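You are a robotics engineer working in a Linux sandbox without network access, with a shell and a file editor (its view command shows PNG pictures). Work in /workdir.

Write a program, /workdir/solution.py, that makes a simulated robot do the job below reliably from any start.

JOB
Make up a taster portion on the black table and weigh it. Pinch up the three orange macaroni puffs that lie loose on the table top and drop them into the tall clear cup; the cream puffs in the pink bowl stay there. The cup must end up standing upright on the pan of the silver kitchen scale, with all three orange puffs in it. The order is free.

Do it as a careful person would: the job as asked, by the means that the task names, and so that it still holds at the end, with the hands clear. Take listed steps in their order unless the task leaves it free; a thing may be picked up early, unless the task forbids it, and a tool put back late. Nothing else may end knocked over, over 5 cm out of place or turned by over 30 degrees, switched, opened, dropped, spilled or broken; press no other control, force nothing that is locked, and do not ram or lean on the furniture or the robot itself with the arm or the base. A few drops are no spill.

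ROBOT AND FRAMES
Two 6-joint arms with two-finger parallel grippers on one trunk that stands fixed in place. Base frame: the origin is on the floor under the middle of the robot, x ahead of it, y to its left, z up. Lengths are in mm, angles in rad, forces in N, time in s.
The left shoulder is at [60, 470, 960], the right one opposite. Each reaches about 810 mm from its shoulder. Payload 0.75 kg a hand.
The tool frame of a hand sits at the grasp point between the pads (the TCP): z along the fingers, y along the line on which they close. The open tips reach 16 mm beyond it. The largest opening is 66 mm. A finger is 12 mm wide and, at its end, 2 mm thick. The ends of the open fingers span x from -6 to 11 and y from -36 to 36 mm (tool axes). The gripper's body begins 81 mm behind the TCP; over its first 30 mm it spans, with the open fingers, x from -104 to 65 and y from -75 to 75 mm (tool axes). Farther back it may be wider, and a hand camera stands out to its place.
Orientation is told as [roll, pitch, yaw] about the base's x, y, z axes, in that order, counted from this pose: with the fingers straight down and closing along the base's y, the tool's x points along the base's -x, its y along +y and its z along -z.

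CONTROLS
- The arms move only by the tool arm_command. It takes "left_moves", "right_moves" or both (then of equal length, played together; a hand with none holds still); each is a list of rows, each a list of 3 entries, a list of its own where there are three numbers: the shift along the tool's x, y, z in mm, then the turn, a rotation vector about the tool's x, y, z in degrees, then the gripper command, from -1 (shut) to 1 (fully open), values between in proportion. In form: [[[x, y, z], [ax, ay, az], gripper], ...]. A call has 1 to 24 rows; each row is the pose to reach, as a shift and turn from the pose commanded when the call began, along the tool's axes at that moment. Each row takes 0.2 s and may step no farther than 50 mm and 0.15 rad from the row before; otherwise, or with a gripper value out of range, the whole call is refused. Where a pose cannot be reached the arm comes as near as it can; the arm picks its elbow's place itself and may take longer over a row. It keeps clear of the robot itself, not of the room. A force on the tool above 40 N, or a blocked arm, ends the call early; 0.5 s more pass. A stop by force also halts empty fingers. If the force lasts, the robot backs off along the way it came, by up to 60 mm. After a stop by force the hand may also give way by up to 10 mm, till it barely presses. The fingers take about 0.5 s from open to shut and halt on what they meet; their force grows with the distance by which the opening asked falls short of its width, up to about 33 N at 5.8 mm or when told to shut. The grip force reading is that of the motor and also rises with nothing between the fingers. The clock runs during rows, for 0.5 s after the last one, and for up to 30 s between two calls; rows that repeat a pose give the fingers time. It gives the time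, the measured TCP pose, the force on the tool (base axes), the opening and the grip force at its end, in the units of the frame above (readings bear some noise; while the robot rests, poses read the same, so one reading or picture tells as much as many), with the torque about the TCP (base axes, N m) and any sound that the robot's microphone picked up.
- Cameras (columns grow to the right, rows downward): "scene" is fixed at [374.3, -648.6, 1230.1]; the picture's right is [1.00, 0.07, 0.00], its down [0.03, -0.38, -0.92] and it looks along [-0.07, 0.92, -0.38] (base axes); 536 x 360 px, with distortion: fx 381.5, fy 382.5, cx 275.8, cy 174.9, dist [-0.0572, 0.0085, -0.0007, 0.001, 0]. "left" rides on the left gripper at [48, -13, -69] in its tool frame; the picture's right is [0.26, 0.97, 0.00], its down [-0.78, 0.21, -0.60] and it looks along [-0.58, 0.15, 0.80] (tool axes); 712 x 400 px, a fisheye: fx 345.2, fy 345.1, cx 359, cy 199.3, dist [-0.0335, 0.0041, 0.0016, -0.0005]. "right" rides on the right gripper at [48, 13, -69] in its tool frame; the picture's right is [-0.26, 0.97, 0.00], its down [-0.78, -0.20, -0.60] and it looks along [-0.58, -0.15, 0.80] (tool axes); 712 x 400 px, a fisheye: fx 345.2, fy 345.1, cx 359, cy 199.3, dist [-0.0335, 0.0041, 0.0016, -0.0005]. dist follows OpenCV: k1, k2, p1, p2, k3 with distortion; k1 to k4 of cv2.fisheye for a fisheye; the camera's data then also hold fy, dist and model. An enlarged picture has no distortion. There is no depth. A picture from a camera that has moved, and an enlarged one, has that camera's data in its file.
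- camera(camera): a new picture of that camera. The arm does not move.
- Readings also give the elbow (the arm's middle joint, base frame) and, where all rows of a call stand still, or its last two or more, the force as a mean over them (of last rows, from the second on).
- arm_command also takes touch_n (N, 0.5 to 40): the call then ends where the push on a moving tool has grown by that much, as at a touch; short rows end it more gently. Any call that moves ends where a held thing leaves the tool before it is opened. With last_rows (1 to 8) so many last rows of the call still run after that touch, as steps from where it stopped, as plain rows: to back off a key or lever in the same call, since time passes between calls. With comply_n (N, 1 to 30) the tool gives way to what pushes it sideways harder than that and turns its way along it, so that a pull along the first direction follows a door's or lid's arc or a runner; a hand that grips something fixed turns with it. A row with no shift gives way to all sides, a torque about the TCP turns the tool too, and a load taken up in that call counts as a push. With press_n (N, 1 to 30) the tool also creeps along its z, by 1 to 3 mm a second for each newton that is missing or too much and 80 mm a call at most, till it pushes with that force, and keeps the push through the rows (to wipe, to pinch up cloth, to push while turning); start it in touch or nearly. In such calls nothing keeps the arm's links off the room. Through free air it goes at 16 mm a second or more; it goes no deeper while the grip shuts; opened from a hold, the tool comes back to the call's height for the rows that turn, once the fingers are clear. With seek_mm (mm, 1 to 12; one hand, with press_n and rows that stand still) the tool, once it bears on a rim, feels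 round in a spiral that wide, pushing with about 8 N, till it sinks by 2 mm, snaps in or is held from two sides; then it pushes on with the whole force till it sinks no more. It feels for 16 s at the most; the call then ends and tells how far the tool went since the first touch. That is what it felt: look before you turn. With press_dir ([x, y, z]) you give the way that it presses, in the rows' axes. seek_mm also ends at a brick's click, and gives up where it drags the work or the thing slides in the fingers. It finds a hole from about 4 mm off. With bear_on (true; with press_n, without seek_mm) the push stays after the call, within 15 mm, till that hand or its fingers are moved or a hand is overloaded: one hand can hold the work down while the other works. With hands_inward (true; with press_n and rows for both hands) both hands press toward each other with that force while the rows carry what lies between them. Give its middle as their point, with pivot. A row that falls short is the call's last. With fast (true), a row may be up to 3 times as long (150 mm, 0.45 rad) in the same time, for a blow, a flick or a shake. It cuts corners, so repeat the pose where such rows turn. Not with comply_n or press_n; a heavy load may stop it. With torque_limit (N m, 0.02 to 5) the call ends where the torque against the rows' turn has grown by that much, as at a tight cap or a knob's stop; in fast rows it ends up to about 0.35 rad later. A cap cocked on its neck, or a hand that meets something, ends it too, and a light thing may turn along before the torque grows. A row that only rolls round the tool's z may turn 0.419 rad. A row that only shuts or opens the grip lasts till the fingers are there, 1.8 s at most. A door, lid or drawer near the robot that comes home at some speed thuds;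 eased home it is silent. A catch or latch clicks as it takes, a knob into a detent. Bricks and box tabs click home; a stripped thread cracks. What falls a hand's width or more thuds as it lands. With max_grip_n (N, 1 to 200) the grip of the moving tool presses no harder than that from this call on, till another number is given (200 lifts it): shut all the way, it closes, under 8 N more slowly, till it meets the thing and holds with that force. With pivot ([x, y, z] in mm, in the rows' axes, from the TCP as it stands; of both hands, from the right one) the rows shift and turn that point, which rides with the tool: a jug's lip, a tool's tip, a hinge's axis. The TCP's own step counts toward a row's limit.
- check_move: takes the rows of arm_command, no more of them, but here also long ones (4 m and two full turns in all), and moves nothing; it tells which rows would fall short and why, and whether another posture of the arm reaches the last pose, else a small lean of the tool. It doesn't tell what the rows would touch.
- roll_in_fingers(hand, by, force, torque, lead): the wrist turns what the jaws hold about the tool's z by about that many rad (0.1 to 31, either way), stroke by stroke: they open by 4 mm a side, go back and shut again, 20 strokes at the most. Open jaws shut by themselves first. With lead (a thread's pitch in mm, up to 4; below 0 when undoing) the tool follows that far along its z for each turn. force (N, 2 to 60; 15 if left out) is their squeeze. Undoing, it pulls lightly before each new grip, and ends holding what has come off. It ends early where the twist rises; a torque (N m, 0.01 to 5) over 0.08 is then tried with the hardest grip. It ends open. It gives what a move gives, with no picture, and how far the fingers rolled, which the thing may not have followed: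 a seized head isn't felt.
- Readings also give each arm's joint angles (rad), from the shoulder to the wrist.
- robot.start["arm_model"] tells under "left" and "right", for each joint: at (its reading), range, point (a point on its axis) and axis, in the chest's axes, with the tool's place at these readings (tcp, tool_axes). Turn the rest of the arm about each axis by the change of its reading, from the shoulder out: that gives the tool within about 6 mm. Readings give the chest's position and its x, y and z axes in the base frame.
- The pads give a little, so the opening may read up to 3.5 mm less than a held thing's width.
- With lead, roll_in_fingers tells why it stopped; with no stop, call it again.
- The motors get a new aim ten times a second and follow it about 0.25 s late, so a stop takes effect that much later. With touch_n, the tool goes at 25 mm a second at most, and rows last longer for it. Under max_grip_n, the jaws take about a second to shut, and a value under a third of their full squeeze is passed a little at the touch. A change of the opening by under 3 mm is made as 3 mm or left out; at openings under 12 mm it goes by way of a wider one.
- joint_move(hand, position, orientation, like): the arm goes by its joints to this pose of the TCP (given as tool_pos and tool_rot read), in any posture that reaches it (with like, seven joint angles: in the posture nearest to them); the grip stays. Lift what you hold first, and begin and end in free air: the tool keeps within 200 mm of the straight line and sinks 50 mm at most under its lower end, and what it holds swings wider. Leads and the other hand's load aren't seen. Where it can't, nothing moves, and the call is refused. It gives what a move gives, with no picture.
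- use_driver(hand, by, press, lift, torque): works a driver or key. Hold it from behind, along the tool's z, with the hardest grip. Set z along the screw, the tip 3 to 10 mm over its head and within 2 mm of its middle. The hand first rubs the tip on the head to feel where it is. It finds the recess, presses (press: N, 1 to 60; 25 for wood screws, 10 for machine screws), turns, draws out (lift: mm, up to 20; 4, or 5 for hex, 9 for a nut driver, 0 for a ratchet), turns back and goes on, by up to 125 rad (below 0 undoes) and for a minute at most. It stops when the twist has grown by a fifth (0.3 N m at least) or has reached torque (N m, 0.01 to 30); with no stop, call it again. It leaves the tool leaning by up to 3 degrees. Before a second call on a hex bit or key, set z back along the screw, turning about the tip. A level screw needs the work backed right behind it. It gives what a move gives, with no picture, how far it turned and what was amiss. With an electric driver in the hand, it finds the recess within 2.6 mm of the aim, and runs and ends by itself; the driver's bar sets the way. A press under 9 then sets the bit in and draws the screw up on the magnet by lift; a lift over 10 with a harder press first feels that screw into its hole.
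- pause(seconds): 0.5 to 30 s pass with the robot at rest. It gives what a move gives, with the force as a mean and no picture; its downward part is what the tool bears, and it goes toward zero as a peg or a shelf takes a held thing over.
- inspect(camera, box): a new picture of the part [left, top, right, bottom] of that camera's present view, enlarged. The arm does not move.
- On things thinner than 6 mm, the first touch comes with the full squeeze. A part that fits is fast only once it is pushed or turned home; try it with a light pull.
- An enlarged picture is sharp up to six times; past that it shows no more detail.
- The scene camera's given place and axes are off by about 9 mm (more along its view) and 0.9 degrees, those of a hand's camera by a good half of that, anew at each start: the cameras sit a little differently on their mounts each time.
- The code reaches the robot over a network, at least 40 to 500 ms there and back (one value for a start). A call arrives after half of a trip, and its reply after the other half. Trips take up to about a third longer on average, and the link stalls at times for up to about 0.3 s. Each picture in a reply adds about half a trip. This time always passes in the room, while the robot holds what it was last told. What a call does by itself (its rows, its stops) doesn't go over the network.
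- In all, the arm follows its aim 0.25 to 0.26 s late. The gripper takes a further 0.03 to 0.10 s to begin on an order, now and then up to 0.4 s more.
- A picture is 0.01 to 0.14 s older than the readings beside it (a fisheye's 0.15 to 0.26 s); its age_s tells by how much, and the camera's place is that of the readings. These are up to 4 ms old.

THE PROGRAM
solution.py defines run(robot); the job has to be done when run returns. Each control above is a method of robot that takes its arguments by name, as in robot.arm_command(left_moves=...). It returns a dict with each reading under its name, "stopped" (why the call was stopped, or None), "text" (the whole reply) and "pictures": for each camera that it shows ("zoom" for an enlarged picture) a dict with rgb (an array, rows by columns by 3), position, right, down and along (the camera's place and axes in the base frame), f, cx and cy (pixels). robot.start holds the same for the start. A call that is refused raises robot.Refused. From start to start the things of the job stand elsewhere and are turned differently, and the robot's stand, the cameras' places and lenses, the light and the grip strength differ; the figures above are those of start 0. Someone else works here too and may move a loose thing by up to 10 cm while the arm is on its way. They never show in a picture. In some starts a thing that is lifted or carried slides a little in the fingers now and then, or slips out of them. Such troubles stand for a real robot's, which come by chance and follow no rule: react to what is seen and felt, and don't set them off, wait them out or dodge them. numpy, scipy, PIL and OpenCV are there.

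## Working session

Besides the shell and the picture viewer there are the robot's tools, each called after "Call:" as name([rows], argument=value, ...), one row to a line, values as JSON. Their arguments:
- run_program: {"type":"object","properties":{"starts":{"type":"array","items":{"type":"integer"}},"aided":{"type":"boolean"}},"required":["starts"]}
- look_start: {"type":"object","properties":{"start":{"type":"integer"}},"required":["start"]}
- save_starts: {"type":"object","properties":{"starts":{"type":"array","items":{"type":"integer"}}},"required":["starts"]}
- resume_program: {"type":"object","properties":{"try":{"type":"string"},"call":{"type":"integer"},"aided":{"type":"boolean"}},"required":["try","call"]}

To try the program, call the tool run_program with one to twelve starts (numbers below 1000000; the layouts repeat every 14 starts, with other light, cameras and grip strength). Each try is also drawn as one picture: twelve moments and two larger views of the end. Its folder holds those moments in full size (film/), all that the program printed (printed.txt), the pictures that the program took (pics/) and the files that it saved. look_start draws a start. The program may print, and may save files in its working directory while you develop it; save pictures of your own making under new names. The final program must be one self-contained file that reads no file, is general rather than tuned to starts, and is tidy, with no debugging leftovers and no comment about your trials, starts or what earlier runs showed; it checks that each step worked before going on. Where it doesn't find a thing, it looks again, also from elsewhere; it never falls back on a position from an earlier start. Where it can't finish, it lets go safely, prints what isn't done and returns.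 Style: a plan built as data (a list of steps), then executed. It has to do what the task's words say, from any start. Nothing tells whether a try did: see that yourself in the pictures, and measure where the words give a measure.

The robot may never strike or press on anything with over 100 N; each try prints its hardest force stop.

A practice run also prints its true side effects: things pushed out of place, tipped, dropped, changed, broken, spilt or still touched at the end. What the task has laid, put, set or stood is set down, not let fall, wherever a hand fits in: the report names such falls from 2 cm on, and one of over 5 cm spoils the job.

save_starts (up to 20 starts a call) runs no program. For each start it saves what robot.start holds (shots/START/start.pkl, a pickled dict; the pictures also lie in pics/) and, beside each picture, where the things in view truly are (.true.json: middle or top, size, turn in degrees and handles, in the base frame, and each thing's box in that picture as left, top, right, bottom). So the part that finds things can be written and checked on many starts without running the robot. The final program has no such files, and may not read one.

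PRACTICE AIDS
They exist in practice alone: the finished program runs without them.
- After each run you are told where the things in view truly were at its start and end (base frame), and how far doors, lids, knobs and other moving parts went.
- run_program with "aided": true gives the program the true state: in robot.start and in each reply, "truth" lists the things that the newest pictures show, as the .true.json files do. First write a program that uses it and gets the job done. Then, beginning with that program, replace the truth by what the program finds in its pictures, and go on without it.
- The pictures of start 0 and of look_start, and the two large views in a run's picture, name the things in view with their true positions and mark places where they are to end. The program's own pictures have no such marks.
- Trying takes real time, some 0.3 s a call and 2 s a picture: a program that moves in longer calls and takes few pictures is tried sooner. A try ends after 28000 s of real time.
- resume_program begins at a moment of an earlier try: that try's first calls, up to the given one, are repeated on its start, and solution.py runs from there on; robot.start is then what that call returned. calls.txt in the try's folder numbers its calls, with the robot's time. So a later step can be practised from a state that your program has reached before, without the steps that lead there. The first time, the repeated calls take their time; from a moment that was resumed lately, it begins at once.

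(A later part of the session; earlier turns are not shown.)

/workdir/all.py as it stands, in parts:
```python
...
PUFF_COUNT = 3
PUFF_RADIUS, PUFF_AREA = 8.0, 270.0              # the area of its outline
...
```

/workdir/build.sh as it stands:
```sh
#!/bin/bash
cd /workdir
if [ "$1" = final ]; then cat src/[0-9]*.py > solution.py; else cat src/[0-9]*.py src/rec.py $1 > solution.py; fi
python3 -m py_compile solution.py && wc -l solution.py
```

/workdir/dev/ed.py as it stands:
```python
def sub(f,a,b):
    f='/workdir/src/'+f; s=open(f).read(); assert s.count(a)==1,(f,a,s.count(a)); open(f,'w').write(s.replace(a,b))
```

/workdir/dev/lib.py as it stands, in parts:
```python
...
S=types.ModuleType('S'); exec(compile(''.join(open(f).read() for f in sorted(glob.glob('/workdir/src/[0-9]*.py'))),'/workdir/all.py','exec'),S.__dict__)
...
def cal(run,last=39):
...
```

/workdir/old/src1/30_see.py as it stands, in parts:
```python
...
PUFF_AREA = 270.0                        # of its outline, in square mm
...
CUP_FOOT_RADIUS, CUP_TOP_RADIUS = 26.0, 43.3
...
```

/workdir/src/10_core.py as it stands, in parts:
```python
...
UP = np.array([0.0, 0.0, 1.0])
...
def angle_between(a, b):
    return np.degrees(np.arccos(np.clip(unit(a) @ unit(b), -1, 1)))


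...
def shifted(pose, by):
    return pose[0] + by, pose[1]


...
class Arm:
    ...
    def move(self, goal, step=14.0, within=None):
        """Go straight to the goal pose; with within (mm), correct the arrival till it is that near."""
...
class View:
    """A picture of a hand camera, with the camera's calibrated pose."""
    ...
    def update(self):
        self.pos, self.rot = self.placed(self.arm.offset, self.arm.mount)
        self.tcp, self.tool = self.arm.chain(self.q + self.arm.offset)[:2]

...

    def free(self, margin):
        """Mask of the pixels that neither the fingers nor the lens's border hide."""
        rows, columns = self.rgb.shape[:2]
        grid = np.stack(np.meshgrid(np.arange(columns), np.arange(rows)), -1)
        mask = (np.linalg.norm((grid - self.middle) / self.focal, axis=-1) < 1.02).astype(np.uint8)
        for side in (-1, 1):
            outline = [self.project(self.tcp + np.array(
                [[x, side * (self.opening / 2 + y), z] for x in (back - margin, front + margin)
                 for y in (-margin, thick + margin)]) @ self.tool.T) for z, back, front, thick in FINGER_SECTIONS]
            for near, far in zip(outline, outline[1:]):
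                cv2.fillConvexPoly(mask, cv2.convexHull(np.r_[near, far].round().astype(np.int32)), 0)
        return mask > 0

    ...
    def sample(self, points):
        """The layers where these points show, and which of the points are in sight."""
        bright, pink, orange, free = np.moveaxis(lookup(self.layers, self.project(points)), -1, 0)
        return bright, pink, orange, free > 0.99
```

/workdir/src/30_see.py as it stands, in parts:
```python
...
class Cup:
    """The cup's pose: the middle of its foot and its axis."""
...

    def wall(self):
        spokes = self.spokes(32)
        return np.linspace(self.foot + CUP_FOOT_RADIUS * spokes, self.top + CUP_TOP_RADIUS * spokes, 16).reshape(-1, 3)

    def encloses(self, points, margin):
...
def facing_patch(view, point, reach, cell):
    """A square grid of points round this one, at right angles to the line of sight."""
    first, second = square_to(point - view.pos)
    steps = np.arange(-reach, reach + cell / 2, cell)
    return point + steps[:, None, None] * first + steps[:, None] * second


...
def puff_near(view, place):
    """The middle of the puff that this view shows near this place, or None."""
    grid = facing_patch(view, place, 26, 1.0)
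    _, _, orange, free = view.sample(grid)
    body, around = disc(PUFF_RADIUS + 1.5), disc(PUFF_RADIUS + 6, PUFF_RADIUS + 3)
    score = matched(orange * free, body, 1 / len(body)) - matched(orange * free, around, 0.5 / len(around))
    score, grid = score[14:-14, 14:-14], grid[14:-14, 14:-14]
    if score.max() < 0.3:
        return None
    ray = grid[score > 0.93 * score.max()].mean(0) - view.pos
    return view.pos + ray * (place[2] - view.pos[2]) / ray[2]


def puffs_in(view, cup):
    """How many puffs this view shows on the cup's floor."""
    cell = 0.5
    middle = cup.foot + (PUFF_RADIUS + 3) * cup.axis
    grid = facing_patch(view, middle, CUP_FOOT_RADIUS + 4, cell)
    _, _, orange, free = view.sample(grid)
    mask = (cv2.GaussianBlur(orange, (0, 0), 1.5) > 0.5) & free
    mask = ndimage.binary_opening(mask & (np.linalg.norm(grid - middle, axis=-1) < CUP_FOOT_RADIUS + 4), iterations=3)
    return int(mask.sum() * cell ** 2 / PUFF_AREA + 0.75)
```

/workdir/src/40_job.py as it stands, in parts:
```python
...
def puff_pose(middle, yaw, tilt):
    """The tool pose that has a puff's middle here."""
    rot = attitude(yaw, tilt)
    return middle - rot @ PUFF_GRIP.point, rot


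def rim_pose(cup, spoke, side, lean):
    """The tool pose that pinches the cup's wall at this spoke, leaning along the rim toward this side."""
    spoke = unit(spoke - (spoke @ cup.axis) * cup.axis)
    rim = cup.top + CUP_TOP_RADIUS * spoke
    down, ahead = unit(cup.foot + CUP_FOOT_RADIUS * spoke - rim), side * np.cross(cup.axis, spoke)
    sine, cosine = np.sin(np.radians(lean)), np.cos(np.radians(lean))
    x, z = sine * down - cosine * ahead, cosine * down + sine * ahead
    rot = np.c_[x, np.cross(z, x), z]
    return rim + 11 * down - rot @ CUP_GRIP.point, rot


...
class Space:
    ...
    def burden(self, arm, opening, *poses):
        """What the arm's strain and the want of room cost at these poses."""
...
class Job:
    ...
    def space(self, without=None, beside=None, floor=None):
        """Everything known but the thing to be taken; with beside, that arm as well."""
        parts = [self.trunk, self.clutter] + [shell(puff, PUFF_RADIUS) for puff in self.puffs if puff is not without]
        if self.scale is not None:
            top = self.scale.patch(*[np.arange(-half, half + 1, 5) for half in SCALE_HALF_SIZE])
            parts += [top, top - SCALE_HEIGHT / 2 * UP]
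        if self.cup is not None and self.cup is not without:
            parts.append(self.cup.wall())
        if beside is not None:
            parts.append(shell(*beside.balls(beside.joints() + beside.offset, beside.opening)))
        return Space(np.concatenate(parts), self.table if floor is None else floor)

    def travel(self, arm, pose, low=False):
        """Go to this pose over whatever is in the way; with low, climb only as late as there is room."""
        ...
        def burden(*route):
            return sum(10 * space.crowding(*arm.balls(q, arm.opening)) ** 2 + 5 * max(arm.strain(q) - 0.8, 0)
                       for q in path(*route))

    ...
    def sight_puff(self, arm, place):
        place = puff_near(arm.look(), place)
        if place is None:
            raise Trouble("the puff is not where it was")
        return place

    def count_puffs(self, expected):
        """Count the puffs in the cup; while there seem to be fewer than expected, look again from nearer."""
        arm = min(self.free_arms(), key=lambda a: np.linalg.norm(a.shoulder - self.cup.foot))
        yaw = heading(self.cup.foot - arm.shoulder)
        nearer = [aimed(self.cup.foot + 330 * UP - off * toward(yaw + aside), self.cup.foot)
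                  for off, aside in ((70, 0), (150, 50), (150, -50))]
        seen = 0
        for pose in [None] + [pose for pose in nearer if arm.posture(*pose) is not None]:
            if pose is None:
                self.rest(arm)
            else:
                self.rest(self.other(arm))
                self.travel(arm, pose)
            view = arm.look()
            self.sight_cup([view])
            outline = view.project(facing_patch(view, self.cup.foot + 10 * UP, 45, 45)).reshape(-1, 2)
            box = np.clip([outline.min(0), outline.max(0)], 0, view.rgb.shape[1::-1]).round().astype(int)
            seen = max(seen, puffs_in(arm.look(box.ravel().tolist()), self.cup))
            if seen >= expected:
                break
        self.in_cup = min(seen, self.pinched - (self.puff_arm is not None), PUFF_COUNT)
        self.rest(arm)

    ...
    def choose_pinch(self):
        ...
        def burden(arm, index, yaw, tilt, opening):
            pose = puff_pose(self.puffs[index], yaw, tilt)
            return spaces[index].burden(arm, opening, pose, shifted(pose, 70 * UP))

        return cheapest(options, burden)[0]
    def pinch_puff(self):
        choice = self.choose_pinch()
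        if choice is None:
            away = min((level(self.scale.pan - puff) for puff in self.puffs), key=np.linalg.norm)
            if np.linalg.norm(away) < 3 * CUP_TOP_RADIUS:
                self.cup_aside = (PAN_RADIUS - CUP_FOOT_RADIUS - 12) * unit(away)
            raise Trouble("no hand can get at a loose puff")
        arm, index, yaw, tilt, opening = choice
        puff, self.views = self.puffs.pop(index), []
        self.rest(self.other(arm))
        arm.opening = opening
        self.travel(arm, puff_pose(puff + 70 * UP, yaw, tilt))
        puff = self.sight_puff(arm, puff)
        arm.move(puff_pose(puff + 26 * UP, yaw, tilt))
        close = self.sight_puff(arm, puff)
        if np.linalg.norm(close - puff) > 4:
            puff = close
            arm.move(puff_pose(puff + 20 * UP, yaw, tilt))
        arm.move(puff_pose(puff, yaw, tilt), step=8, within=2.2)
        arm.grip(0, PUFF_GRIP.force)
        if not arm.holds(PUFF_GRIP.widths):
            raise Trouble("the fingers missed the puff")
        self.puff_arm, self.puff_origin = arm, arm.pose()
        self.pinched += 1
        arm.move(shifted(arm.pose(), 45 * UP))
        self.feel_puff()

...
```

```bash
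cd /workdir && cat src/rec.py src/fault.py dev/lib.py dev/d16.py dev/ed.py dev/rep.py dev/d11.py; ls runs | tail -20; cat runs/013_start2/notes.txt | head -80
```

```text
class Recorder:
    def __init__(self, robot):
        self._r=robot; self.start=robot.start; self.Refused=robot.Refused; self.log=[]
    def __getattr__(self,name):
        def f(**kw):
            r=getattr(self._r,name)(**kw); self.log.append((name,kw,r)); return r
        return f
    def save(self):
        import pickle; pickle.dump((self.start,self.log),open('log.pkl','wb'))
_run=run
def run(robot):
    import pickle,time
    rec=Recorder(robot); out=open('notes.txt','w'); G=globals(); J=[]
    def fmt(x):
        if isinstance(x,Cup): return f'Cup({np.round(x.foot,1)} t{x.tilt:.1f})'
        if isinstance(x,Arm): return x.hand
        if isinstance(x,(np.ndarray,float)): return str(np.round(x,2 if np.abs(x).max()<10 else 1)) if np.size(x)<7 else 'R'
        if isinstance(x,(tuple,list)): return '('+' '.join(map(fmt,x))+')'
        return str(x)
    def note(*a): print(len(rec.log),*map(fmt,a),file=out,flush=True)
    def tr(name):
        for _,_,r in rec.log[::-1][:3]:
            if 'truth' in r: return [(t['centre'],t.get('tilt')) for t in r['truth'] if t['name']==name and t['centre'][1]<290]
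    def wrap(owner,name,after):
        get=(lambda:owner[name]) if isinstance(owner,dict) else (lambda:getattr(owner,name)); f=get()
        def g(*a,**k):
            r=f(*a,**k); after(r,*a,**k); return r
        owner.__setitem__(name,g) if isinstance(owner,dict) else setattr(owner,name,g)
    _att=G['attempt']
    def att(name,act):
        note('==',name,J[0].arms['left'].link.state['clock']); ok=_att(name,act)
        if not ok: note('!! FAILED',name,[r['stopped'] for _,_,r in rec.log[-2:]])
        return ok
    G['attempt']=att
    wrap(Job,'__init__',lambda r,j,_:J.append(j))
    def fitted(r,c):
        note('cal',r); pickle.dump({h:(a.offset,a.mount) for h,a in c.arms.items()},open('cal.pkl','wb'))
    wrap(Calibration,'fit',fitted)
    wrap(G,'map_table',lambda r,v:note('table',r[0],len(r[1])))
    wrap(G,'scale_score',lambda r,v,s:note('scale',s.middle,s.yaw,float(r)))
    wrap(G,'best_cup',lambda r,v,g,keep_axis,to_beat=0:note('cup',r,float(cup_score(v,r or refine_cup(v,g[0],keep_axis))),tr('clear cup') or '',len(v)))
    wrap(Job,'track_cup',lambda r,j:note('track',j.cup,j.cup_arm.reading('grip_width'),j.cup_arm.reading('gripper_force')))
    wrap(G,'find_puffs',lambda r,*a:note('puffs',r))
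    wrap(G,'puff_near',lambda r,v,p:note('near',r,None if r is None else r-p))
    wrap(G,'puffs_in',lambda r,v,c:note('count',r))
    wrap(Arm,'grip',lambda r,a,*k:note('grip',a,k,r,a.reading('gripper_force'),a.pose()[0],a.joints()))
    try: _run(rec)
    finally: rec.save()


def _inject():
    mode={}
    init=Job.__init__
    def i2(j,robot):
        init(j,robot)
        x=[t['centre'][0] for t in robot.start['truth'] if t['name']=='clear cup'][0]
        mode['m']=MODES[int(x)]; mode['n']=0; print('mode',mode['m'])
    Job.__init__=i2
    def letgo(arm):
        arm.grip(25)
        arm.move(shifted(arm.pose(),25*UP)); arm.grip(0,6.0)
    track=Job.track_cup
    def t2(j):
        mode['n']+=1
        if mode['m'][0]=='cup' and mode['n']==mode['m'][1]: letgo(j.cup_arm)
        track(j)
    Job.track_cup=t2
    drop=Job.drop_puff
    def d2(j):
        m=mode['m']
        if m[0] in ('puff','lay','pair') and j.in_cup==1 and 'done' not in mode:
            mode['done']=1; arm=j.puff_arm
            at=(j.puffs[0] if m[0]=='pair' else j.cup.foot)+np.array(m[1],float)
            yaw,tilt=heading(at-arm.shoulder)+m[2],m[3]
            j.travel(arm,puff_pose(at+60*UP,yaw,tilt))
            arm.move(puff_pose(at,yaw,tilt),step=8,within=3)
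            letgo(arm)
        drop(j)
    Job.drop_puff=d2
MODES={573:('puff',(0,-70,90),0,30),546:('pair',(0,-17,3),30,10),537:('lay',(-30,-40,12),0,44),528:('cup',5),598:('puff',(20,-45,130),0,44)}
_inject()
import pickle,sys,glob,time,types,numpy as np,cv2
from PIL import Image
np.set_printoptions(precision=2,suppress=True,linewidth=220)
S=types.ModuleType('S'); exec(compile(''.join(open(f).read() for f in sorted(glob.glob('/workdir/src/[0-9]*.py'))),'/workdir/all.py','exec'),S.__dict__)
open('/workdir/all.py','w').write(''.join(open(f).read() for f in sorted(glob.glob('/workdir/src/[0-9]*.py'))))
def load(run):
    st,log=pickle.load(open(f'/workdir/runs/{run}/log.pkl','rb'))
    link=S.Link(types.SimpleNamespace(start=st)); arms={h:S.Arm(link,h) for h in S.HANDS}
    views=[S.View(arms[h],st['pictures'][h]) for h in S.HANDS]
    for v in views: v.truth=st.get('truth'); v.call=0
    for n,(name,kw,r) in enumerate(log):
        link.state.update(r)
        if name=='camera' and kw['camera'] in arms:
            views.append(S.View(arms[kw['camera']],r['pictures'][kw['camera']])); views[-1].truth=r.get('truth'); views[-1].call=n+1
    return st,log,arms,views
def sheet(ims,n,path='/tmp/a.png',scale=1):
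    h,w=ims[0].shape[:2]; M=np.zeros((h*((len(ims)+n-1)//n),w*n,3),np.uint8)
    for i,m in enumerate(ims):
        if m.ndim==2: m=np.dstack([m]*3)
        M[h*(i//n):h*(i//n)+m.shape[0],w*(i%n):w*(i%n)+m.shape[1]]=np.clip(m,0,255)
    if scale!=1: M=cv2.resize(M,None,fx=scale,fy=scale,interpolation=cv2.INTER_AREA if scale<1 else cv2.INTER_CUBIC)
    Image.fromarray(M).save(path)
def calibrated(run,zmin=950):
    st,log,arms,views=load(run); C=S.Calibration(arms)
    for v in views:
        if v.tcp[2]>zmin: C.add(v)
    C.fit()
    for v in views: v.update()
    return st,log,arms,views,C
def sample(v,P):
    uv=v.project(P).astype(np.float32); return cv2.remap(v.rgb,uv[...,0],uv[...,1],cv2.INTER_LINEAR), cv2.remap(v.free().astype(np.uint8),uv[...,0],uv[...,1],cv2.INTER_NEAREST)>0
import os
def cal(run,last=39):
    st,log,arms,views=load(run); f=f'/workdir/runs/{run}/cal.pkl'
    if not os.path.exists(f):
        C=S.Calibration(arms)
        for v in views:
            if v.call<last: C.add(v)
        C.fit(); pickle.dump({h:(a.offset,a.mount) for h,a in arms.items()},open(f,'wb'))
    for h,(o,m) in pickle.load(open(f,'rb')).items(): arms[h].offset,arms[h].mount=o,m
    for v in views: v.update()
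    return st,log,arms,views
def truth(st,name): return [np.array(t.get('centre')) for t in st['truth'] if t['name']==name and t['centre'][1]<300]
def topmap(P,zlo=700,zhi=980,res=2):
    im=np.zeros((900//res,1100//res,3),np.uint8); P=P[np.argsort(P[:,2])]
    r=((950-P[:,0])/res).astype(int); c=((600-P[:,1])/res).astype(int); ok=(r>=0)&(r<im.shape[0])&(c>=0)&(c<im.shape[1])
    col=cv2.applyColorMap(np.clip((P[:,2]-zlo)/(zhi-zlo)*255,0,255).astype(np.uint8)[:,None],cv2.COLORMAP_TURBO)[:,0,::-1]
    im[r[ok],c[ok]]=col[ok]
    for x in range(100,950,100): cv2.putText(im,str(x),(0,(950-x)//res+4),0,0.35,(255,255,255))
    for y in range(-400,600,100): cv2.putText(im,str(y),((600-y)//res-10,im.shape[0]-3),0,0.35,(255,255,255))
    return im
from lib import *
import re,glob
from scipy import ndimage
def ratio(view,cup):
    cell=0.5; middle=cup.foot+(S.PUFF_RADIUS+3)*cup.axis
    grid=S.facing_patch(view,middle,S.CUP_FOOT_RADIUS+4,cell)
    _,_,orange,free=view.sample(grid)
    mask=(cv2.GaussianBlur(orange,(0,0),1.5)>0.5)&free
    mask=ndimage.binary_opening(mask&(np.linalg.norm(grid-middle,axis=-1)<S.CUP_FOOT_RADIUS+4),iterations=3)
    return mask.sum()*cell**2/S.PUFF_AREA
R={1:[],2:[],3:[]}
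for d in sorted(glob.glob('/workdir/runs/0[01][0892]_*/notes.txt')):
    run=d.split('/')[-2]; st,log,arms,views=cal(run); L=open(d).read().splitlines(); link=arms['left'].link
    for i,l in enumerate(L):
        if l.split()[1]=='count':
            n=int(l.split()[0]); foot=[float(x) for x in re.search(r'\[(.*?)\]',L[i-1]).group(1).split()]
            name,kw,r=log[n-1]; 
            for _,_,q in log[:n]: link.state.update(q)
            R[int(l.split()[2])].append(ratio(S.View(arms[kw['camera']],r['pictures']['zoom']),S.Cup(foot)))
for k,v in R.items(): print(k,len(v),np.percentile(v,[0,10,50,90,100]))
def sub(f,a,b):
    f='/workdir/src/'+f; s=open(f).read(); assert s.count(a)==1,(f,a,s.count(a)); open(f,'w').write(s.replace(a,b))
import sys,re,glob
for d in sys.argv[1:]:
    L=open(d+'/notes.txt').read().splitlines()
    g=lambda k:[l for l in L if l.split()[1]==k]
    sc=[float(re.search(r'(?:\)|None) (-?[\d.]+)',l).group(1)) for l in g('cup')]
    print(d[5:],'cal',[l.split()[2] for l in g('cal')],'T',[l.split()[2] for l in g('table')],'scale',[l.split()[-1] for l in g('scale')],'cup',' '.join('%d'%round(100*s) for s in sc))
    print('   grips',' '.join('%s:%s/%s'%(l.split()[2][0],*re.search(r'\) (\S+) (\S+)',l).groups()) for l in g('grip') if '(0 ' in l),'| track',' '.join('t%s,%s'%re.search(r' t([\d.]+)\) (\S+)',l).groups() for l in g('track')),'| n',[l.split()[2] for l in g('count')],[l for l in L if '!!' in l] or '')
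from lib import *
run=sys.argv[1]; a,b=int(sys.argv[2]),int(sys.argv[3]); h=sys.argv[4]
st,log,arms,views=cal(run); arm=arms[h]
for n,(name,kw,r) in enumerate(log):
    arm.link.state.update(r)
    if a<=n+1<=b:
        t=[(t['centre'],t['tilt']) for t in r.get('truth',[]) if t['name']=='clear cup']
        print(n+1,name,len(kw.get(h+'_moves',[])),arm.pose()[0],np.array(arm.reading('ft_force')),arm.reading('grip_width'),arm.joints(),r.get('stopped'),t or '')
011_start5
011_start6
011_start7
012_start18
012_start19
012_start20
012_start21
012_start23
012_start24
012_start25
012_start26
012_start27
012_start28
012_start29
012_start30
013_start0
013_start2
013_start5
013_start6
013_start7
0 == look over the table 0.0
37 cal 3555
37 table 721.8 19867
37 == find the scale 72.2
37 scale [375.   81.  739.8] 90 0.89
37 == find the cup 72.2
37 cup Cup([593.7 121.2 722.2] t0.0) 0.52 (((598.0 115.0 795.0) 0)) 16
37 == pinch the cup's rim 72.2
40 cup Cup([594.  121.6 721.9] t0.0) 0.49 (((598.0 115.0 795.0) 0)) 1
43 cup Cup([594.4 121.7 722.5] t0.0) 0.48 (((598.0 115.0 795.0) 0)) 1
48 grip left (0 6.0) 3.3 9.0 [567.6  92.5 868. ] [ 0.65  0.74  1.16 -0.02  0.65 -0.18]
48 == stand the cup on the pan 108.5
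50 cup Cup([603.6 130.5 724.6] t4.5) 0.31 (((604.0 118.0 798.0) 4)) 2
50 track Cup([603.6 130.5 724.6] t4.5) 3.3 9.0
53 cup None 0.06 (((604.0 117.0 811.0) 4)) 2
53 track Cup([603.4 129.6 737.7] t4.5) 3.3 8.9
56 cup None 0.09 (((606.0 123.0 830.0) 1)) 2
56 track Cup([602.2 130.6 755.9] t0.1) 3.3 9.2
59 cup Cup([554.3  76.3 757.3] t2.9) 0.34 (((555.0 73.0 831.0) 3)) 2
59 track Cup([554.3  76.3 757.3] t2.9) 3.0 6.8
62 cup None 0.06 (((504.0 31.0 829.0) 0)) 2
62 track Cup([500.8  37.3 754.7] t0.1) 3.0 6.8
65 cup None 0.06 (((442.0 63.0 832.0) 0)) 2
65 track Cup([438.9  68.9 758.3] t0.1) 3.0 6.4
68 scale [375.   81.  739.8] 90 0.8
70 cup None 0.05 (((380.0 93.0 831.0) 0)) 2
70 track Cup([375.8  97.6 757.6] t0.1) 3.0 6.9
74 cup None 0.06 (((378.0 93.0 821.0) 0)) 2
74 track Cup([374.2  98.5 747.1] t0.2) 3.0 7.4
77 grip left (30) 30.0 0.1 [346.9  69.8 886.6] [ 1.01  0.32  1.83 -0.28  0.5   0.42]
80 cup Cup([377.1  98.1 740.2] t0.0) 0.35 (((380.0 94.0 813.0) 0)) 2
80 == find puff 1 140.1
80 puffs ([ 446.8 -177.4  730.5] [ 335.5 -159.4  730.4] [ 301.1 -117.2  730. ])
80 == pinch up puff 1 140.1
83 near [ 335.6 -159.2  730.4] [0.13 0.14 0.  ]
85 near [ 335.8 -159.1  730.4] [0.14 0.15 0.  ]
88 grip right (0 4.0) 14.1 4.7 [ 337.5 -157.7  741.4] [ 0.83  0.56  1.97  0.01  0.45 -0.03]
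89 == drop puff 1 into the cup 159.1
90 cup Cup([376.8  97.9 740.8] t0.0) 0.49 (((380.0 94.0 813.0) 0)) 1
93 cup Cup([376.4  97.7 740.5] t0.0) 0.5 (((380.0 94.0 813.0) 0)) 2
96 grip right (30) 30.0 0.1 [374.8  94.8 916. ] [ 1.05  0.71  1.1   0.01  0.74 -0.04]
98 cup Cup([377.   97.8 740.5] t0.0) 0.49 (((380.0 94.0 813.0) 0)) 1
99 count 1
99 == pinch up puff 2 171.0
101 near [ 300.7 -116.3  730. ] [-0.35  0.89  0.  ]
103 near [ 301.2 -116.2  730. ] [0.54 0.06 0.  ]
106 grip right (0 4.0) 13.8 2.8 [ 301.6 -115.5  741. ] [ 0.95  0.58  1.92  0.02  0.48 -0.05]
107 == drop puff 2 into the cup 186.4
111 grip right (25) 24.9 0.1 [396.1  47.5 880. ] [ 0.98  0.6   1.5   0.02  0.29 -0.05]
114 grip right (0 6.0) 0.0 18.0 [395.7  48.9 907.2] [ 0.98  0.56  1.47  0.02  0.35 -0.06]
115 cup Cup([371.3  97.9 740.5] t0.0) 0.5 (((374.0 94.0 813.0) 0)) 1
118 cup Cup([370.7  97.9 740.3] t0.0) 0.49 (((374.0 94.0 813.0) 0)) 2
119 !! FAILED drop puff 2 into the cup (None None)
119 == free the left hand 206.3
119 == free the right hand 206.3
121 grip right (30) 30.0 0.0 [368.1  94.1 915.5] [ 1.05  0.69  1.12  0.01  0.73 -0.03]
121 == rest the left hand 209.6
121 == rest the right hand 209.6
122 == find puff 2 213.9
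158 puffs ([ 446.6 -177.2  730.3] [435.1  84.2 748. ] [370.   85.6 750.8])
159 cup Cup([371.2  97.9 740.6] t0.0) 0.5 (((374.0 94.0 813.0) 0)) 1
160 count 1
160 == pinch up puff 2 297.7
162 near [ 446.8 -176.7  730.3] [0.22 0.53 0.  ]
164 near [ 446.5 -177.3  730.3] [-0.24 -0.56  0.  ]
167 grip right (0 4.0) 14.4 3.8 [ 445.7 -176.5  742.5] [ 0.63  0.64  1.82  0.03  0.34 -0.06]
168 == drop puff 2 into the cup 314.0
169 cup Cup([371.2  98.  740.6] t0.0) 0.5 (((374.0 94.0 813.0) 0)) 1
172 cup Cup([370.7  97.9 740.3] t0.0) 0.49 (((374.0 94.0 813.0) 0)) 2
175 grip right (30) 30.0 0.1 [368.3  94.2 915.8] [ 1.05  0.69  1.12  0.02  0.73 -0.04]
177 cup Cup([371.5  97.9 740.3] t0.0) 0.49 (((374.0 94.0 813.0) 0)) 1
178 count 2
178 == pinch up puff 3 326.1
180 near None None
180 !! FAILED pinch up puff 3 (None None)
180 == free the left hand 331.9
180 == free the right hand 331.9
181 == rest the left hand 334.4
181 == rest the right hand 334.4
182 == find puff 3 339.0
```

```bash
cd /workdir && sed -n 80,200p runs/013_start2/notes.txt; cat runs/013_start2/printed.txt; echo; sed -n 45,200p runs/013_start5/notes.txt
```

```text
182 == find puff 3 339.0
212 puffs ([435.1  83.8 748. ] [385.5  97.6 750.3])
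213 cup Cup([371.2  96.7 740. ] t0.0) 0.49 (((374.0 93.0 813.0) 0)) 1
214 count 2
214 == pinch up puff 3 404.8
216 near None None
216 !! FAILED pinch up puff 3 (None None)
216 == free the left hand 411.4
216 == free the right hand 411.4
217 == rest the left hand 413.9
217 == rest the right hand 413.9
218 == find puff 3 418.5
254 puffs ([435.3  84.  747.8] [372.8  80.9 749.5] [384.8  92.1 748.9])
255 cup Cup([371.2  95.8 740.2] t0.0) 0.49 (((374.0 92.0 813.0) 0)) 1
256 count 2
256 == pinch up puff 3 498.8
258 near None None
258 !! FAILED pinch up puff 3 (None None)
258 == free the left hand 505.3
258 == free the right hand 505.3
259 == rest the left hand 507.9
259 == rest the right hand 507.9
260 == find puff 3 512.4
296 puffs ([435.2  84.  747.5] [386.   96.4 749.4])
297 cup Cup([371.   95.  740.3] t0.0) 0.49 (((374.0 91.0 813.0) 0)) 1
298 count 2
298 == pinch up puff 3 593.2
300 near None None
300 !! FAILED pinch up puff 3 (None None)
300 == free the left hand 599.6
300 == free the right hand 599.6
301 == rest the left hand 602.1
301 == rest the right hand 602.1
302 == find puff 3 606.7
338 puffs ([435.2  84.3 748. ] [371.   79.3 748.4] [384.2  90.9 750.6])
339 cup Cup([370.6  93.5 740.3] t0.0) 0.48 (((373.0 90.0 813.0) 0)) 1
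340 count 2
340 == pinch up puff 3 690.0
342 near None None
342 !! FAILED pinch up puff 3 (None None)
342 == free the left hand 696.3
342 == free the right hand 696.3
343 == rest the left hand 698.8
343 == rest the right hand 698.8
344 == find puff 3 703.4
374 puffs ([435.1  83.9 747.8])
375 cup Cup([370.3  91.9 740.4] t0.0) 0.48 (((373.0 88.0 813.0) 0)) 1
376 count 2
376 == pinch up puff 3 769.0
378 near None None
378 !! FAILED pinch up puff 3 (None None)
378 == free the left hand 775.3
378 == free the right hand 775.3
379 == rest the left hand 777.8
379 == rest the right hand 777.8
380 == find puff 3 782.4
416 puffs ([435.2  84.  747.8] [380.1  83.4 749.7] [368.1  74.3 748.2])
417 cup Cup([370.4  90.5 740.4] t0.0) 0.47 (((373.0 87.0 813.0) 0)) 1
418 count 2
418 == pinch up puff 3 862.7
420 near None None
420 !! FAILED pinch up puff 3 (None None)
420 == free the left hand 869.1
420 == free the right hand 869.1
421 == rest the left hand 871.6
421 == rest the right hand 871.6
422 == find puff 3 876.2
458 puffs ([435.2  84.  747.9] [385.3  88.9 749.5] [368.6  75.5 750.7])
459 cup Cup([370.7  90.2 740.1] t0.0) 0.48 (((373.0 87.0 813.0) 0)) 1
460 count 2
460 == pinch up puff 3 957.2
462 near None None
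462 !! FAILED pinch up puff 3 (None None)
462 == free the left hand 963.9
462 == free the right hand 963.9
463 == rest the left hand 966.3
463 == rest the right hand 966.3
464 == find puff 3 970.8
500 puffs ([435.1  84.2 748. ] [368.9  76.2 751. ])
501 cup Cup([370.7  89.7 740.3] t0.0) 0.48 (((374.0 86.0 813.0) 0)) 1
502 count 2
502 == put the puff down 1054.6
502 == free the left hand 1054.6
502 == free the right hand 1054.6
502 == rest the left hand 1054.6
502 == rest the right hand 1054.6
mode ('puff', (20, -45, 130), 0, 44)
drop puff 2 into the cup: the puff has slipped out of the fingers
pinch up puff 3: the puff is not where it was
pinch up puff 3: the puff is not where it was
pinch up puff 3: the puff is not where it was
pinch up puff 3: the puff is not where it was
pinch up puff 3: the puff is not where it was
pinch up puff 3: the puff is not where it was
pinch up puff 3: the puff is not where it was
pinch up puff 3: the puff is not where it was
Not done: find puff 3; pinch up puff 3; drop puff 3 into the cup; withdraw and check the result

97 near [358.8 -19.1 729.9] [-0.12 -0.35  0.  ]
99 near [358.8 -19.7 729.9] [ 0.   -0.54  0.  ]
102 grip right (0 4.0) 14.8 3.4 [360.9 -17.3 740.7] [ 1.    0.85  1.34 -0.01  0.73  0.03]
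103 == drop puff 2 into the cup 169.8
107 grip right (25) 24.8 0.0 [373.1  71.1 836. ] [ 1.06  0.78  1.21 -0.02  0.59  0.03]
110 grip right (0 6.0) 0.0 21.7 [374.6  71.6 863.2] [ 1.06  0.74  1.19 -0.03  0.65  0.04]
111 cup Cup([375.1 144.4 738. ] t0.0) 0.47 (((379.0 148.0 813.0) 0)) 1
114 cup Cup([374.6 145.  739.2] t0.0) 0.5 (((379.0 148.0 813.0) 0)) 2
115 !! FAILED drop puff 2 into the cup (None None)
115 == free the left hand 187.8
115 == free the right hand 187.8
117 grip right (30) 30.0 0.0 [371.6 138.1 910.4] [ 1.11  0.78  1.05 -0.02  0.49  0.03]
118 == rest the left hand 192.1
118 == rest the right hand 192.1
119 == find puff 2 196.6
155 puffs ([450.1 -41.3 730.1] [404.8 123.2 747. ] [368.1 152.5 748.7])
156 cup Cup([374.9 144.4 738.2] t0.0) 0.45 (((379.0 148.0 813.0) 0)) 1
157 count 2
157 == pinch up puff 3 277.0
159 near [449.1 -42.1 730.1] [-0.99 -0.74  0.  ]
161 near [449.  -42.  730.1] [-0.16  0.11  0.  ]
164 grip right (0 4.0) 13.7 6.5 [449.2 -41.9 740.9] [ 0.88  0.88  1.31 -0.18  0.58  0.44]
165 == drop puff 3 into the cup 292.2
166 cup Cup([374.9 144.4 738.2] t0.0) 0.47 (((379.0 148.0 813.0) 0)) 1
169 cup Cup([374.5 144.9 739.1] t0.0) 0.49 (((379.0 148.0 813.0) 0)) 2
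172 grip right (30) 29.8 0.1 [373.2 138.7 911.5] [ 1.11  0.79  1.04 -0.02  0.49  0.04]
174 cup Cup([375.1 144.3 738.1] t0.0) 0.44 (((379.0 148.0 813.0) 0)) 1
175 count 3
175 == withdraw and check the result 302.1
178 scale [375.  126.  739.6] 90 0.94
178 cup Cup([375.1 144.3 738. ] t0.0) 0.43 (((379.0 148.0 813.0) 0)) 2
179 cup Cup([375.1 144.3 738.2] t0.0) 0.46 (((379.0 148.0 813.0) 0)) 1
180 count 3
```

```bash
cd /workdir && cp -r src src_before_ctx4 && cd dev && cat > e20.py <<'EOF'
from ed import sub
sub('30_see.py','''    def wall(self):
        spokes = self.spokes(32)
        return np.linspace(self.foot + CUP_FOOT_RADIUS * spokes, self.top + CUP_TOP_RADIUS * spokes, 16).reshape(-1, 3)
''','''    def column(self):
        """Points of the rim and of all that is below it."""
        return (np.linspace(self.foot, self.top, 16)[:, None] + CUP_TOP_RADIUS * self.spokes(32)).reshape(-1, 3)
''')
sub('40_job.py','self.cup.wall()','self.cup.column()')
sub('30_see.py','''    cell = 0.5
    middle = cup.foot + (PUFF_RADIUS + 3) * cup.axis
    grid = facing_patch(view, middle, CUP_FOOT_RADIUS + 4, cell)
    _, _, orange, free = view.sample(grid)
    mask = (cv2.GaussianBlur(orange, (0, 0), 1.5) > 0.5) & free
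    mask = ndimage.binary_opening(mask & (np.linalg.norm(grid - middle, axis=-1) < CUP_FOOT_RADIUS + 4), iterations=3)
    return int(mask.sum() * cell ** 2 / PUFF_AREA + 0.75)
''','''    cell = 0.5
    middle = cup.foot + (PUFF_RADIUS + 3) * UP
    grid = facing_patch(view, middle, CUP_FOOT_RADIUS + 4, cell)
    _, _, orange, free = view.sample(grid)
    inside = np.linalg.norm(view.at_height(grid, middle[2]) - middle, axis=-1) < CUP_FOOT_RADIUS + 3
    mask = ndimage.binary_opening((cv2.GaussianBlur(orange, (0, 0), 1.5) > 0.5) & free & inside, iterations=3)
    return int(mask.sum() * cell ** 2 / PUFF_AREA + 0.75)
''')
sub('30_see.py','''    ray = grid[score > 0.93 * score.max()].mean(0) - view.pos
    return view.pos + ray * (place[2] - view.pos[2]) / ray[2]
''','''    return view.at_height(grid[score > 0.93 * score.max()].mean(0), place[2])
''')
sub('10_core.py','''    def free(self, margin):''','''    def at_height(self, points, height):
        """Where the lines of sight through these points are at this height."""
        rays = points - self.pos
        return self.pos + rays * (height - self.pos[2]) / rays[..., 2:]

    def free(self, margin):''')
sub('40_job.py','''def rim_pose(''','''def puff_approach(middle, yaw, tilt):
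    """The poses by which the hand comes to a puff: well off it, just above it and round it."""
    pose = puff_pose(middle, yaw, tilt)
    near = shifted(pose, 26 * UP)
    return shifted(near, -45 * pose[1][:, 2]), near, pose


def rim_pose(''')
sub('40_job.py','''            pose = puff_pose(self.puffs[index], yaw, tilt)
            return spaces[index].burden(arm, opening, pose, shifted(pose, 70 * UP))
''','''            off, _, pose = puff_approach(self.puffs[index], yaw, tilt)
            return spaces[index].burden(arm, opening, pose, off)
''')
sub('40_job.py','''        self.travel(arm, puff_pose(puff + 70 * UP, yaw, tilt))
        puff = self.sight_puff(arm, puff)
        arm.move(puff_pose(puff + 26 * UP, yaw, tilt))
''','''        self.travel(arm, puff_approach(puff, yaw, tilt)[0])
        puff = self.sight_puff(arm, puff)
        arm.move(puff_approach(puff, yaw, tilt)[1])
''')
sub('40_job.py','''        self.in_cup = min(seen, self.pinched - (self.puff_arm is not None), PUFF_COUNT)''','''        self.in_cup = min(seen, expected, self.pinched - (self.puff_arm is not None))''')
EOF
python3 e20.py && cat > d17.py <<'EOF'
from lib import *
import re,glob
from scipy import ndimage
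def ratio(view,cup,R):
    cell=0.5; middle=cup.foot+(S.PUFF_RADIUS+3)*cup.axis
    grid=S.facing_patch(view,middle,S.CUP_FOOT_RADIUS+4,cell)
    _,_,orange,free=view.sample(grid)
    inside=np.linalg.norm(view.at_height(grid,middle[2])-middle,axis=-1)<R
    mask=ndimage.binary_opening((cv2.GaussianBlur(orange,(0,0),1.5)>0.5)&free&inside,iterations=3)
    return mask.sum()*cell**2/S.PUFF_AREA
R={1:[],2:[],3:[]}; RS=(26,27,28,29,30,40)
for d in sorted(glob.glob('/workdir/runs/0[01][089123]_*/notes.txt')):
    run=d.split('/')[-2]
    if run[:3] not in ('008','009','010','012','011','013'): continue
    st,log,arms,views=cal(run); L=open(d).read().splitlines(); link=arms['left'].link
    for i,l in enumerate(L):
        if l.split()[1]=='count':
            n=int(l.split()[0]); foot=[float(x) for x in re.search(r'\[(.*?)\]',L[i-1]).group(1).split()]
            name,kw,r=log[n-1]; 
            for _,_,q in log[:n]: link.state.update(q)
            v=S.View(arms[kw['camera']],r['pictures']['zoom'])
            x=[ratio(v,S.Cup(foot),rr) for rr in RS]
            if run[:3] in ('011','013'):
                if run[-1] in '50': print(run,n,l.split()[2],np.array(x),round(S.angle_between(v.pos-foot,S.UP)))
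            else: R[int(l.split()[2])].append(x)
for k,v in R.items(): print(k,len(v));print(np.percentile(v,[0,10,50,90,100],axis=0))
EOF
python3 d17.py
```

```text
011_start0 149 1 [1.08 1.08 1.08 1.08 1.08 1.08] 30
011_start0 167 2 [1.93 1.93 1.93 1.93 1.93 1.93] 30
011_start0 185 3 [2.6 2.6 2.6 2.6 2.6 2.6] 30
011_start0 190 3 [2.61 2.61 2.61 2.61 2.61 2.61] 30
011_start5 95 1 [0.94 0.94 0.94 0.94 0.99 2.88] 31
011_start5 156 1 [0.95 0.95 0.95 0.95 0.99 3.41] 31
011_start5 174 2 [1.86 1.86 1.86 1.86 1.86 4.27] 31
011_start5 207 2 [1.85 1.85 1.85 1.85 1.85 4.29] 31
011_start5 245 2 [1.86 1.86 1.86 1.86 1.9  4.29] 31
011_start5 283 2 [1.85 1.85 1.85 1.85 1.88 4.3 ] 31
011_start5 321 2 [1.86 1.86 1.86 1.86 1.86 4.29] 31
011_start5 353 2 [1.86 1.86 1.86 1.86 1.86 4.29] 31
011_start5 391 2 [1.86 1.86 1.86 1.86 1.88 4.28] 31
011_start5 429 2 [1.86 1.86 1.86 1.86 1.86 4.26] 31
011_start5 467 2 [1.88 1.88 1.88 1.88 1.92 4.28] 31
013_start0 139 1 [0.78 0.78 0.78 0.78 0.78 0.78] 30
013_start0 194 1 [0.81 0.81 0.81 0.81 0.81 0.91] 30
013_start0 212 2 [1.76 1.76 1.76 1.76 1.76 1.86] 30
013_start0 254 2 [1.76 1.76 1.76 1.76 1.76 1.76] 30
013_start0 298 2 [1.79 1.79 1.79 1.79 1.79 1.83] 30
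013_start0 342 2 [1.78 1.78 1.78 1.78 1.78 1.83] 31
013_start0 380 2 [1.77 1.77 1.77 1.77 1.77 1.79] 30
013_start0 424 2 [1.79 1.79 1.79 1.79 1.79 1.83] 31
013_start0 468 2 [1.77 1.77 1.77 1.77 1.77 1.81] 31
013_start0 512 2 [1.79 1.79 1.79 1.79 1.79 1.84] 31
013_start0 550 2 [1.8 1.8 1.8 1.8 1.8 1.8] 31
013_start5 95 1 [1.01 1.01 1.01 1.01 1.01 2.91] 31
013_start5 157 2 [1.02 1.02 1.09 1.17 1.22 3.67] 31
013_start5 175 3 [1.99 1.99 2.06 2.14 2.22 4.63] 31
013_start5 180 3 [1.99 1.99 2.08 2.15 2.23 4.63] 31
1 30
[[0.72 0.72 0.72 0.72 0.72 0.72]
 [0.82 0.83 0.83 0.83 0.83 0.83]
 [0.93 0.93 0.93 0.93 0.93 0.94]
 [1.   1.   1.   1.   1.   1.03]
 [1.07 1.07 1.07 1.07 1.07 2.88]]
2 30
[[1.46 1.46 1.46 1.46 1.46 1.46]
 [1.73 1.73 1.73 1.73 1.73 1.73]
 [1.82 1.83 1.83 1.84 1.84 1.84]
 [1.99 2.   2.   2.   2.   2.01]
 [2.08 2.08 2.08 2.08 2.08 3.86]]
3 60
[[2.41 2.41 2.41 2.41 2.41 2.41]
 [2.51 2.52 2.52 2.52 2.52 2.52]
 [2.68 2.71 2.72 2.72 2.72 2.72]
 [2.89 2.92 2.94 2.94 2.94 2.94]
 [3.01 3.01 3.01 3.01 3.01 4.9 ]]
```

```bash
cd /workdir/dev && python3 - <<'EOF'
from ed import sub
sub('30_see.py','axis=-1) < CUP_FOOT_RADIUS + 3\n','axis=-1) < CUP_FOOT_RADIUS + 1\n')
EOF
cd .. && ./build.sh src/fault.py
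```

```text
1492 solution.py
```

Call:
run_program(starts=[0,2,5], aided=true)

```text
start 0: the program ran to its end; ended at 381 s after 198 calls; force stops 0; side effects: none; picture: runs/014_start0/film.png
truly, at the start (base frame, mm): macaroni puff middle [376.0, -105.0, 728.0], turned 100.0 degrees; clear cup middle [537.0, 96.0, 795.0], turned 55.0 degrees; macaroni puff middle [408.0, -52.0, 728.0], turned -98.0 degrees; macaroni puff middle [339.0, -35.0, 728.0], turned -12.0 degrees; kitchen scale pan top [380.0, 148.0, 738.0], turned 0.0 degrees; kitchen scale middle [380.0, 130.0, 729.0], turned 0.0 degrees; clear tub middle [344.0, 308.0, 752.0], turned -89.0 degrees; kitchen scale tare button middle [435.0, 44.0, 739.0], slid to -0.0 (shut 0.0, open 2.0); zip bag middle [340.0, 308.0, 725.0]; zip bag middle [314.0, 302.0, 725.0]; zip bag middle [294.0, 314.0, 724.0]; zip bag middle [295.0, 318.0, 726.0]; zip bag middle [345.0, 320.0, 727.0]; zip bag middle [382.0, 323.0, 725.0]; zip bag middle [390.0, 325.0, 724.0]; box front flap middle [612.0, 401.0, 927.0], turned to -0.0 degrees (shut 0.0, open 170.0)
truly, at the end (base frame, mm): macaroni puff middle [372.0, 159.0, 749.0], turned -15.0 degrees; clear cup middle [379.0, 146.0, 813.0], turned 56.0 degrees; macaroni puff middle [387.0, 134.0, 749.0], turned -112.0 degrees; macaroni puff middle [367.0, 141.0, 749.0], turned 172.0 degrees; kitchen scale pan top [380.0, 148.0, 738.0], turned 0.0 degrees; clear tub middle [344.0, 308.0, 752.0], turned -89.0 degrees; zip bag middle [295.0, 318.0, 726.0]; zip bag middle [314.0, 302.0, 725.0]; zip bag middle [294.0, 314.0, 724.0]; zip bag middle [340.0, 308.0, 725.0]; zip bag middle [345.0, 320.0, 727.0]; zip bag middle [382.0, 323.0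, 725.0]; zip bag middle [390.0, 325.0, 724.0]; kitchen scale middle [380.0, 130.0, 729.0], turned 0.0 degrees; macaroni puff middle [318.0, 439.0, 731.0], turned -70.0 degrees; macaroni puff middle [302.0, 447.0, 731.0], turned -65.0 degrees
truly, parts that move: kitchen scale tare button slides from 0 (shut) to 2 (open) mm: -0 at the start, -0 to -0 on the way, -0 at the end; box front flap turns from 0 (shut) to 170 (open) degrees: -0 at the start, -0 to -0 on the way, -0 at the end; fan rotor turns from 0 (shut) to 360 (open) degrees: -0 at the start, -0 to -0 on the way, -0 at the end; fan head turns from 0 (shut) to 60 (open) degrees: 42 at the start, 42 to 42 on the way, 42 at the end; fan switch slides from 0 (shut) to 14 (open) mm: 0 at the start, 0 to 0 on the way, 0 at the end
mode ('lay', (-30, -40, 12), 0, 44)
drop puff 2 into the cup: the puff has slipped out of the fingers
Done: the cup stands on the pan with the three orange puffs in it.

start 2: the program ran to its end; ended at 1105 s after 553 calls; force stops 0; side effects: none; picture: runs/014_start2/film.png
truly, at the start (base frame, mm): macaroni puff middle [302.0, -120.0, 728.0], turned 147.0 degrees; clear cup middle [598.0, 115.0, 795.0], turned -88.0 degrees; macaroni puff middle [336.0, -163.0, 728.0], turned 11.0 degrees; macaroni puff middle [447.0, -182.0, 728.0], turned -177.0 degrees; kitchen scale pan top [380.0, 98.0, 738.0], turned 0.0 degrees; kitchen scale middle [380.0, 80.0, 729.0], turned 0.0 degrees; clear tub middle [344.0, 258.0, 752.0], turned -89.0 degrees; zip bag middle [314.0, 252.0, 725.0]; kitchen scale tare button middle [435.0, -6.0, 739.0], slid to -0.0 (shut 0.0, open 2.0); zip bag middle [340.0, 258.0, 725.0]; zip bag middle [294.0, 264.0, 724.0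]; zip bag middle [295.0, 268.0, 726.0]; fan rotor middle [577.0, -141.0, 825.0], turned to -0.0 degrees (shut 0.0, open 360.0); fan head middle [579.0, -143.0, 822.0], turned to 42.0 degrees (shut 0.0, open 60.0); zip bag middle [345.0, 270.0, 727.0]; zip bag middle [382.0, 273.0, 725.0]
truly, at the end (base frame, mm): macaroni puff middle [397.0, 18.0, 746.0], turned 175.0 degrees; clear cup middle [356.0, 118.0, 813.0], turned -94.0 degrees; macaroni puff middle [344.0, 109.0, 749.0], turned -131.0 degrees; macaroni puff middle [353.0, 123.0, 749.0], turned 111.0 degrees; kitchen scale pan top [380.0, 98.0, 738.0], turned 0.0 degrees; clear tub middle [344.0, 258.0, 752.0], turned -89.0 degrees; zip bag middle [295.0, 268.0, 726.0]; zip bag middle [294.0, 264.0, 724.0]; zip bag middle [314.0, 252.0, 725.0]; zip bag middle [340.0, 258.0, 725.0]; zip bag middle [345.0, 270.0, 727.0]; zip bag middle [382.0, 273.0, 725.0]; zip bag middle [390.0, 275.0, 724.0]; macaroni puff middle [318.0, 389.0, 731.0], turned -70.0 degrees; macaroni puff middle [302.0, 397.0, 731.0], turned -65.0 degrees; macaroni puff middle [290.0, 408.0, 731.0], turned -28.0 degrees
truly, parts that move: kitchen scale tare button slides from 0 (shut) to 2 (open) mm: -0 at the start, -0 to -0 on the way, -0 at the end; fan rotor turns from 0 (shut) to 360 (open) degrees: -0 at the start, -0 to -0 on the way, -0 at the end; fan head turns from 0 (shut) to 60 (open) degrees: 42 at the start, 42 to 42 on the way, 42 at the end; box front flap turns from 0 (shut) to 170 (open) degrees: -0 at the start, -0 to -0 on the way, -0 at the end; box back flap turns from 0 (shut) to 170 (open) degrees: -0 at the start, -0 to -0 on the way, -0 at the end; fan switch slides from 0 (shut) to 14 (open) mm: 0 at the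 start, 0 to 0 on the way, 0 at the end
mode ('puff', (20, -45, 130), 0, 44)
drop puff 2 into the cup: the puff has slipped out of the fingers
pinch up puff 3: no hand can get at a loose puff
pinch up puff 3: the right arm stopped short: stopped in row 6 (right hand): the held thing left the tool; the commanded pose is now the measured one
pinch up puff 3: the puff is not where it was
pinch up puff 3: the puff is not where it was
pinch up puff 3: the puff is not where it was
pinch up puff 3: the puff is not where it was
pinch up puff 3: the puff is not where it was
pinch up puff 3: the puff is not where it was
Not done: find puff 3; pinch up puff 3; drop puff 3 into the cup; withdraw and check the result

start 5: the program ran to its end; ended at 396 s after 230 calls; force stops 0; side effects: none; picture: runs/014_start5/film.png
truly, at the start (base frame, mm): macaroni puff middle [456.0, -38.0, 728.0], turned -139.0 degrees; clear cup middle [573.0, 118.0, 795.0], turned 132.0 degrees; macaroni puff middle [365.0, -16.0, 728.0], turned -7.0 degrees; macaroni puff middle [407.0, -108.0, 728.0], turned -87.0 degrees; kitchen scale pan top [380.0, 148.0, 738.0], turned 0.0 degrees; kitchen scale middle [380.0, 130.0, 729.0], turned 0.0 degrees; clear tub middle [345.0, 308.0, 752.0], turned -89.0 degrees; kitchen scale tare button middle [435.0, 44.0, 739.0], slid to -0.0 (shut 0.0, open 2.0); zip bag middle [314.0, 302.0, 725.0]; zip bag middle [340.0, 308.0, 725.0]; zip bag middle [294.0, 314.0, 724.0]; zip bag middle [295.0, 318.0, 726.0]; zip bag middle [345.0, 319.0, 727.0]; zip bag middle [383.0, 323.0, 725.0]; zip bag middle [390.0, 325.0, 724.0]; box front flap middle [612.0, 401.0, 927.0], turned to -0.0 degrees (shut 0.0, open 170.0)
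truly, at the end (base frame, mm): macaroni puff middle [371.0, 163.0, 749.0], turned -56.0 degrees; clear cup middle [380.0, 149.0, 813.0], turned 126.0 degrees; macaroni puff middle [393.0, 155.0, 749.0], turned 68.0 degrees; macaroni puff middle [389.0, 141.0, 749.0], turned -103.0 degrees; kitchen scale pan top [380.0, 148.0, 738.0], turned 0.0 degrees; clear tub middle [345.0, 308.0, 752.0], turned -89.0 degrees; zip bag middle [295.0, 318.0, 726.0]; zip bag middle [314.0, 302.0, 725.0]; zip bag middle [294.0, 314.0, 724.0]; zip bag middle [340.0, 308.0, 725.0]; zip bag middle [345.0, 319.0, 727.0]; zip bag middle [383.0, 323.0, 725.0]; zip bag middle [390.0, 325.0, 724.0]; kitchen scale middle [380.0, 130.0, 729.0], turned 0.0 degrees; macaroni puff middle [318.0, 439.0, 731.0], turned -70.0 degrees; macaroni puff middle [302.0, 447.0, 731.0], turned -65.0 degrees
truly, parts that move: kitchen scale tare button slides from 0 (shut) to 2 (open) mm: -0 at the start, -0 to -0 on the way, -0 at the end; box front flap turns from 0 (shut) to 170 (open) degrees: -0 at the start, -0 to -0 on the way, -0 at the end; fan rotor turns from 0 (shut) to 360 (open) degrees: -0 at the start, -0 to -0 on the way, -0 at the end; fan head turns from 0 (shut) to 60 (open) degrees: 42 at the start, 42 to 42 on the way, 42 at the end; fan switch slides from 0 (shut) to 14 (open) mm: 0 at the start, 0 to 0 on the way, 0 at the end
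mode ('puff', (0, -70, 90), 0, 30)
drop puff 2 into the cup: the puff has slipped out of the fingers
drop puff 3 into the cup: the right arm stopped short: stopped in row 14 (right hand): the held thing left the tool; the commanded pose is now the measured one
Done: the cup stands on the pan with the three orange puffs in it.
```

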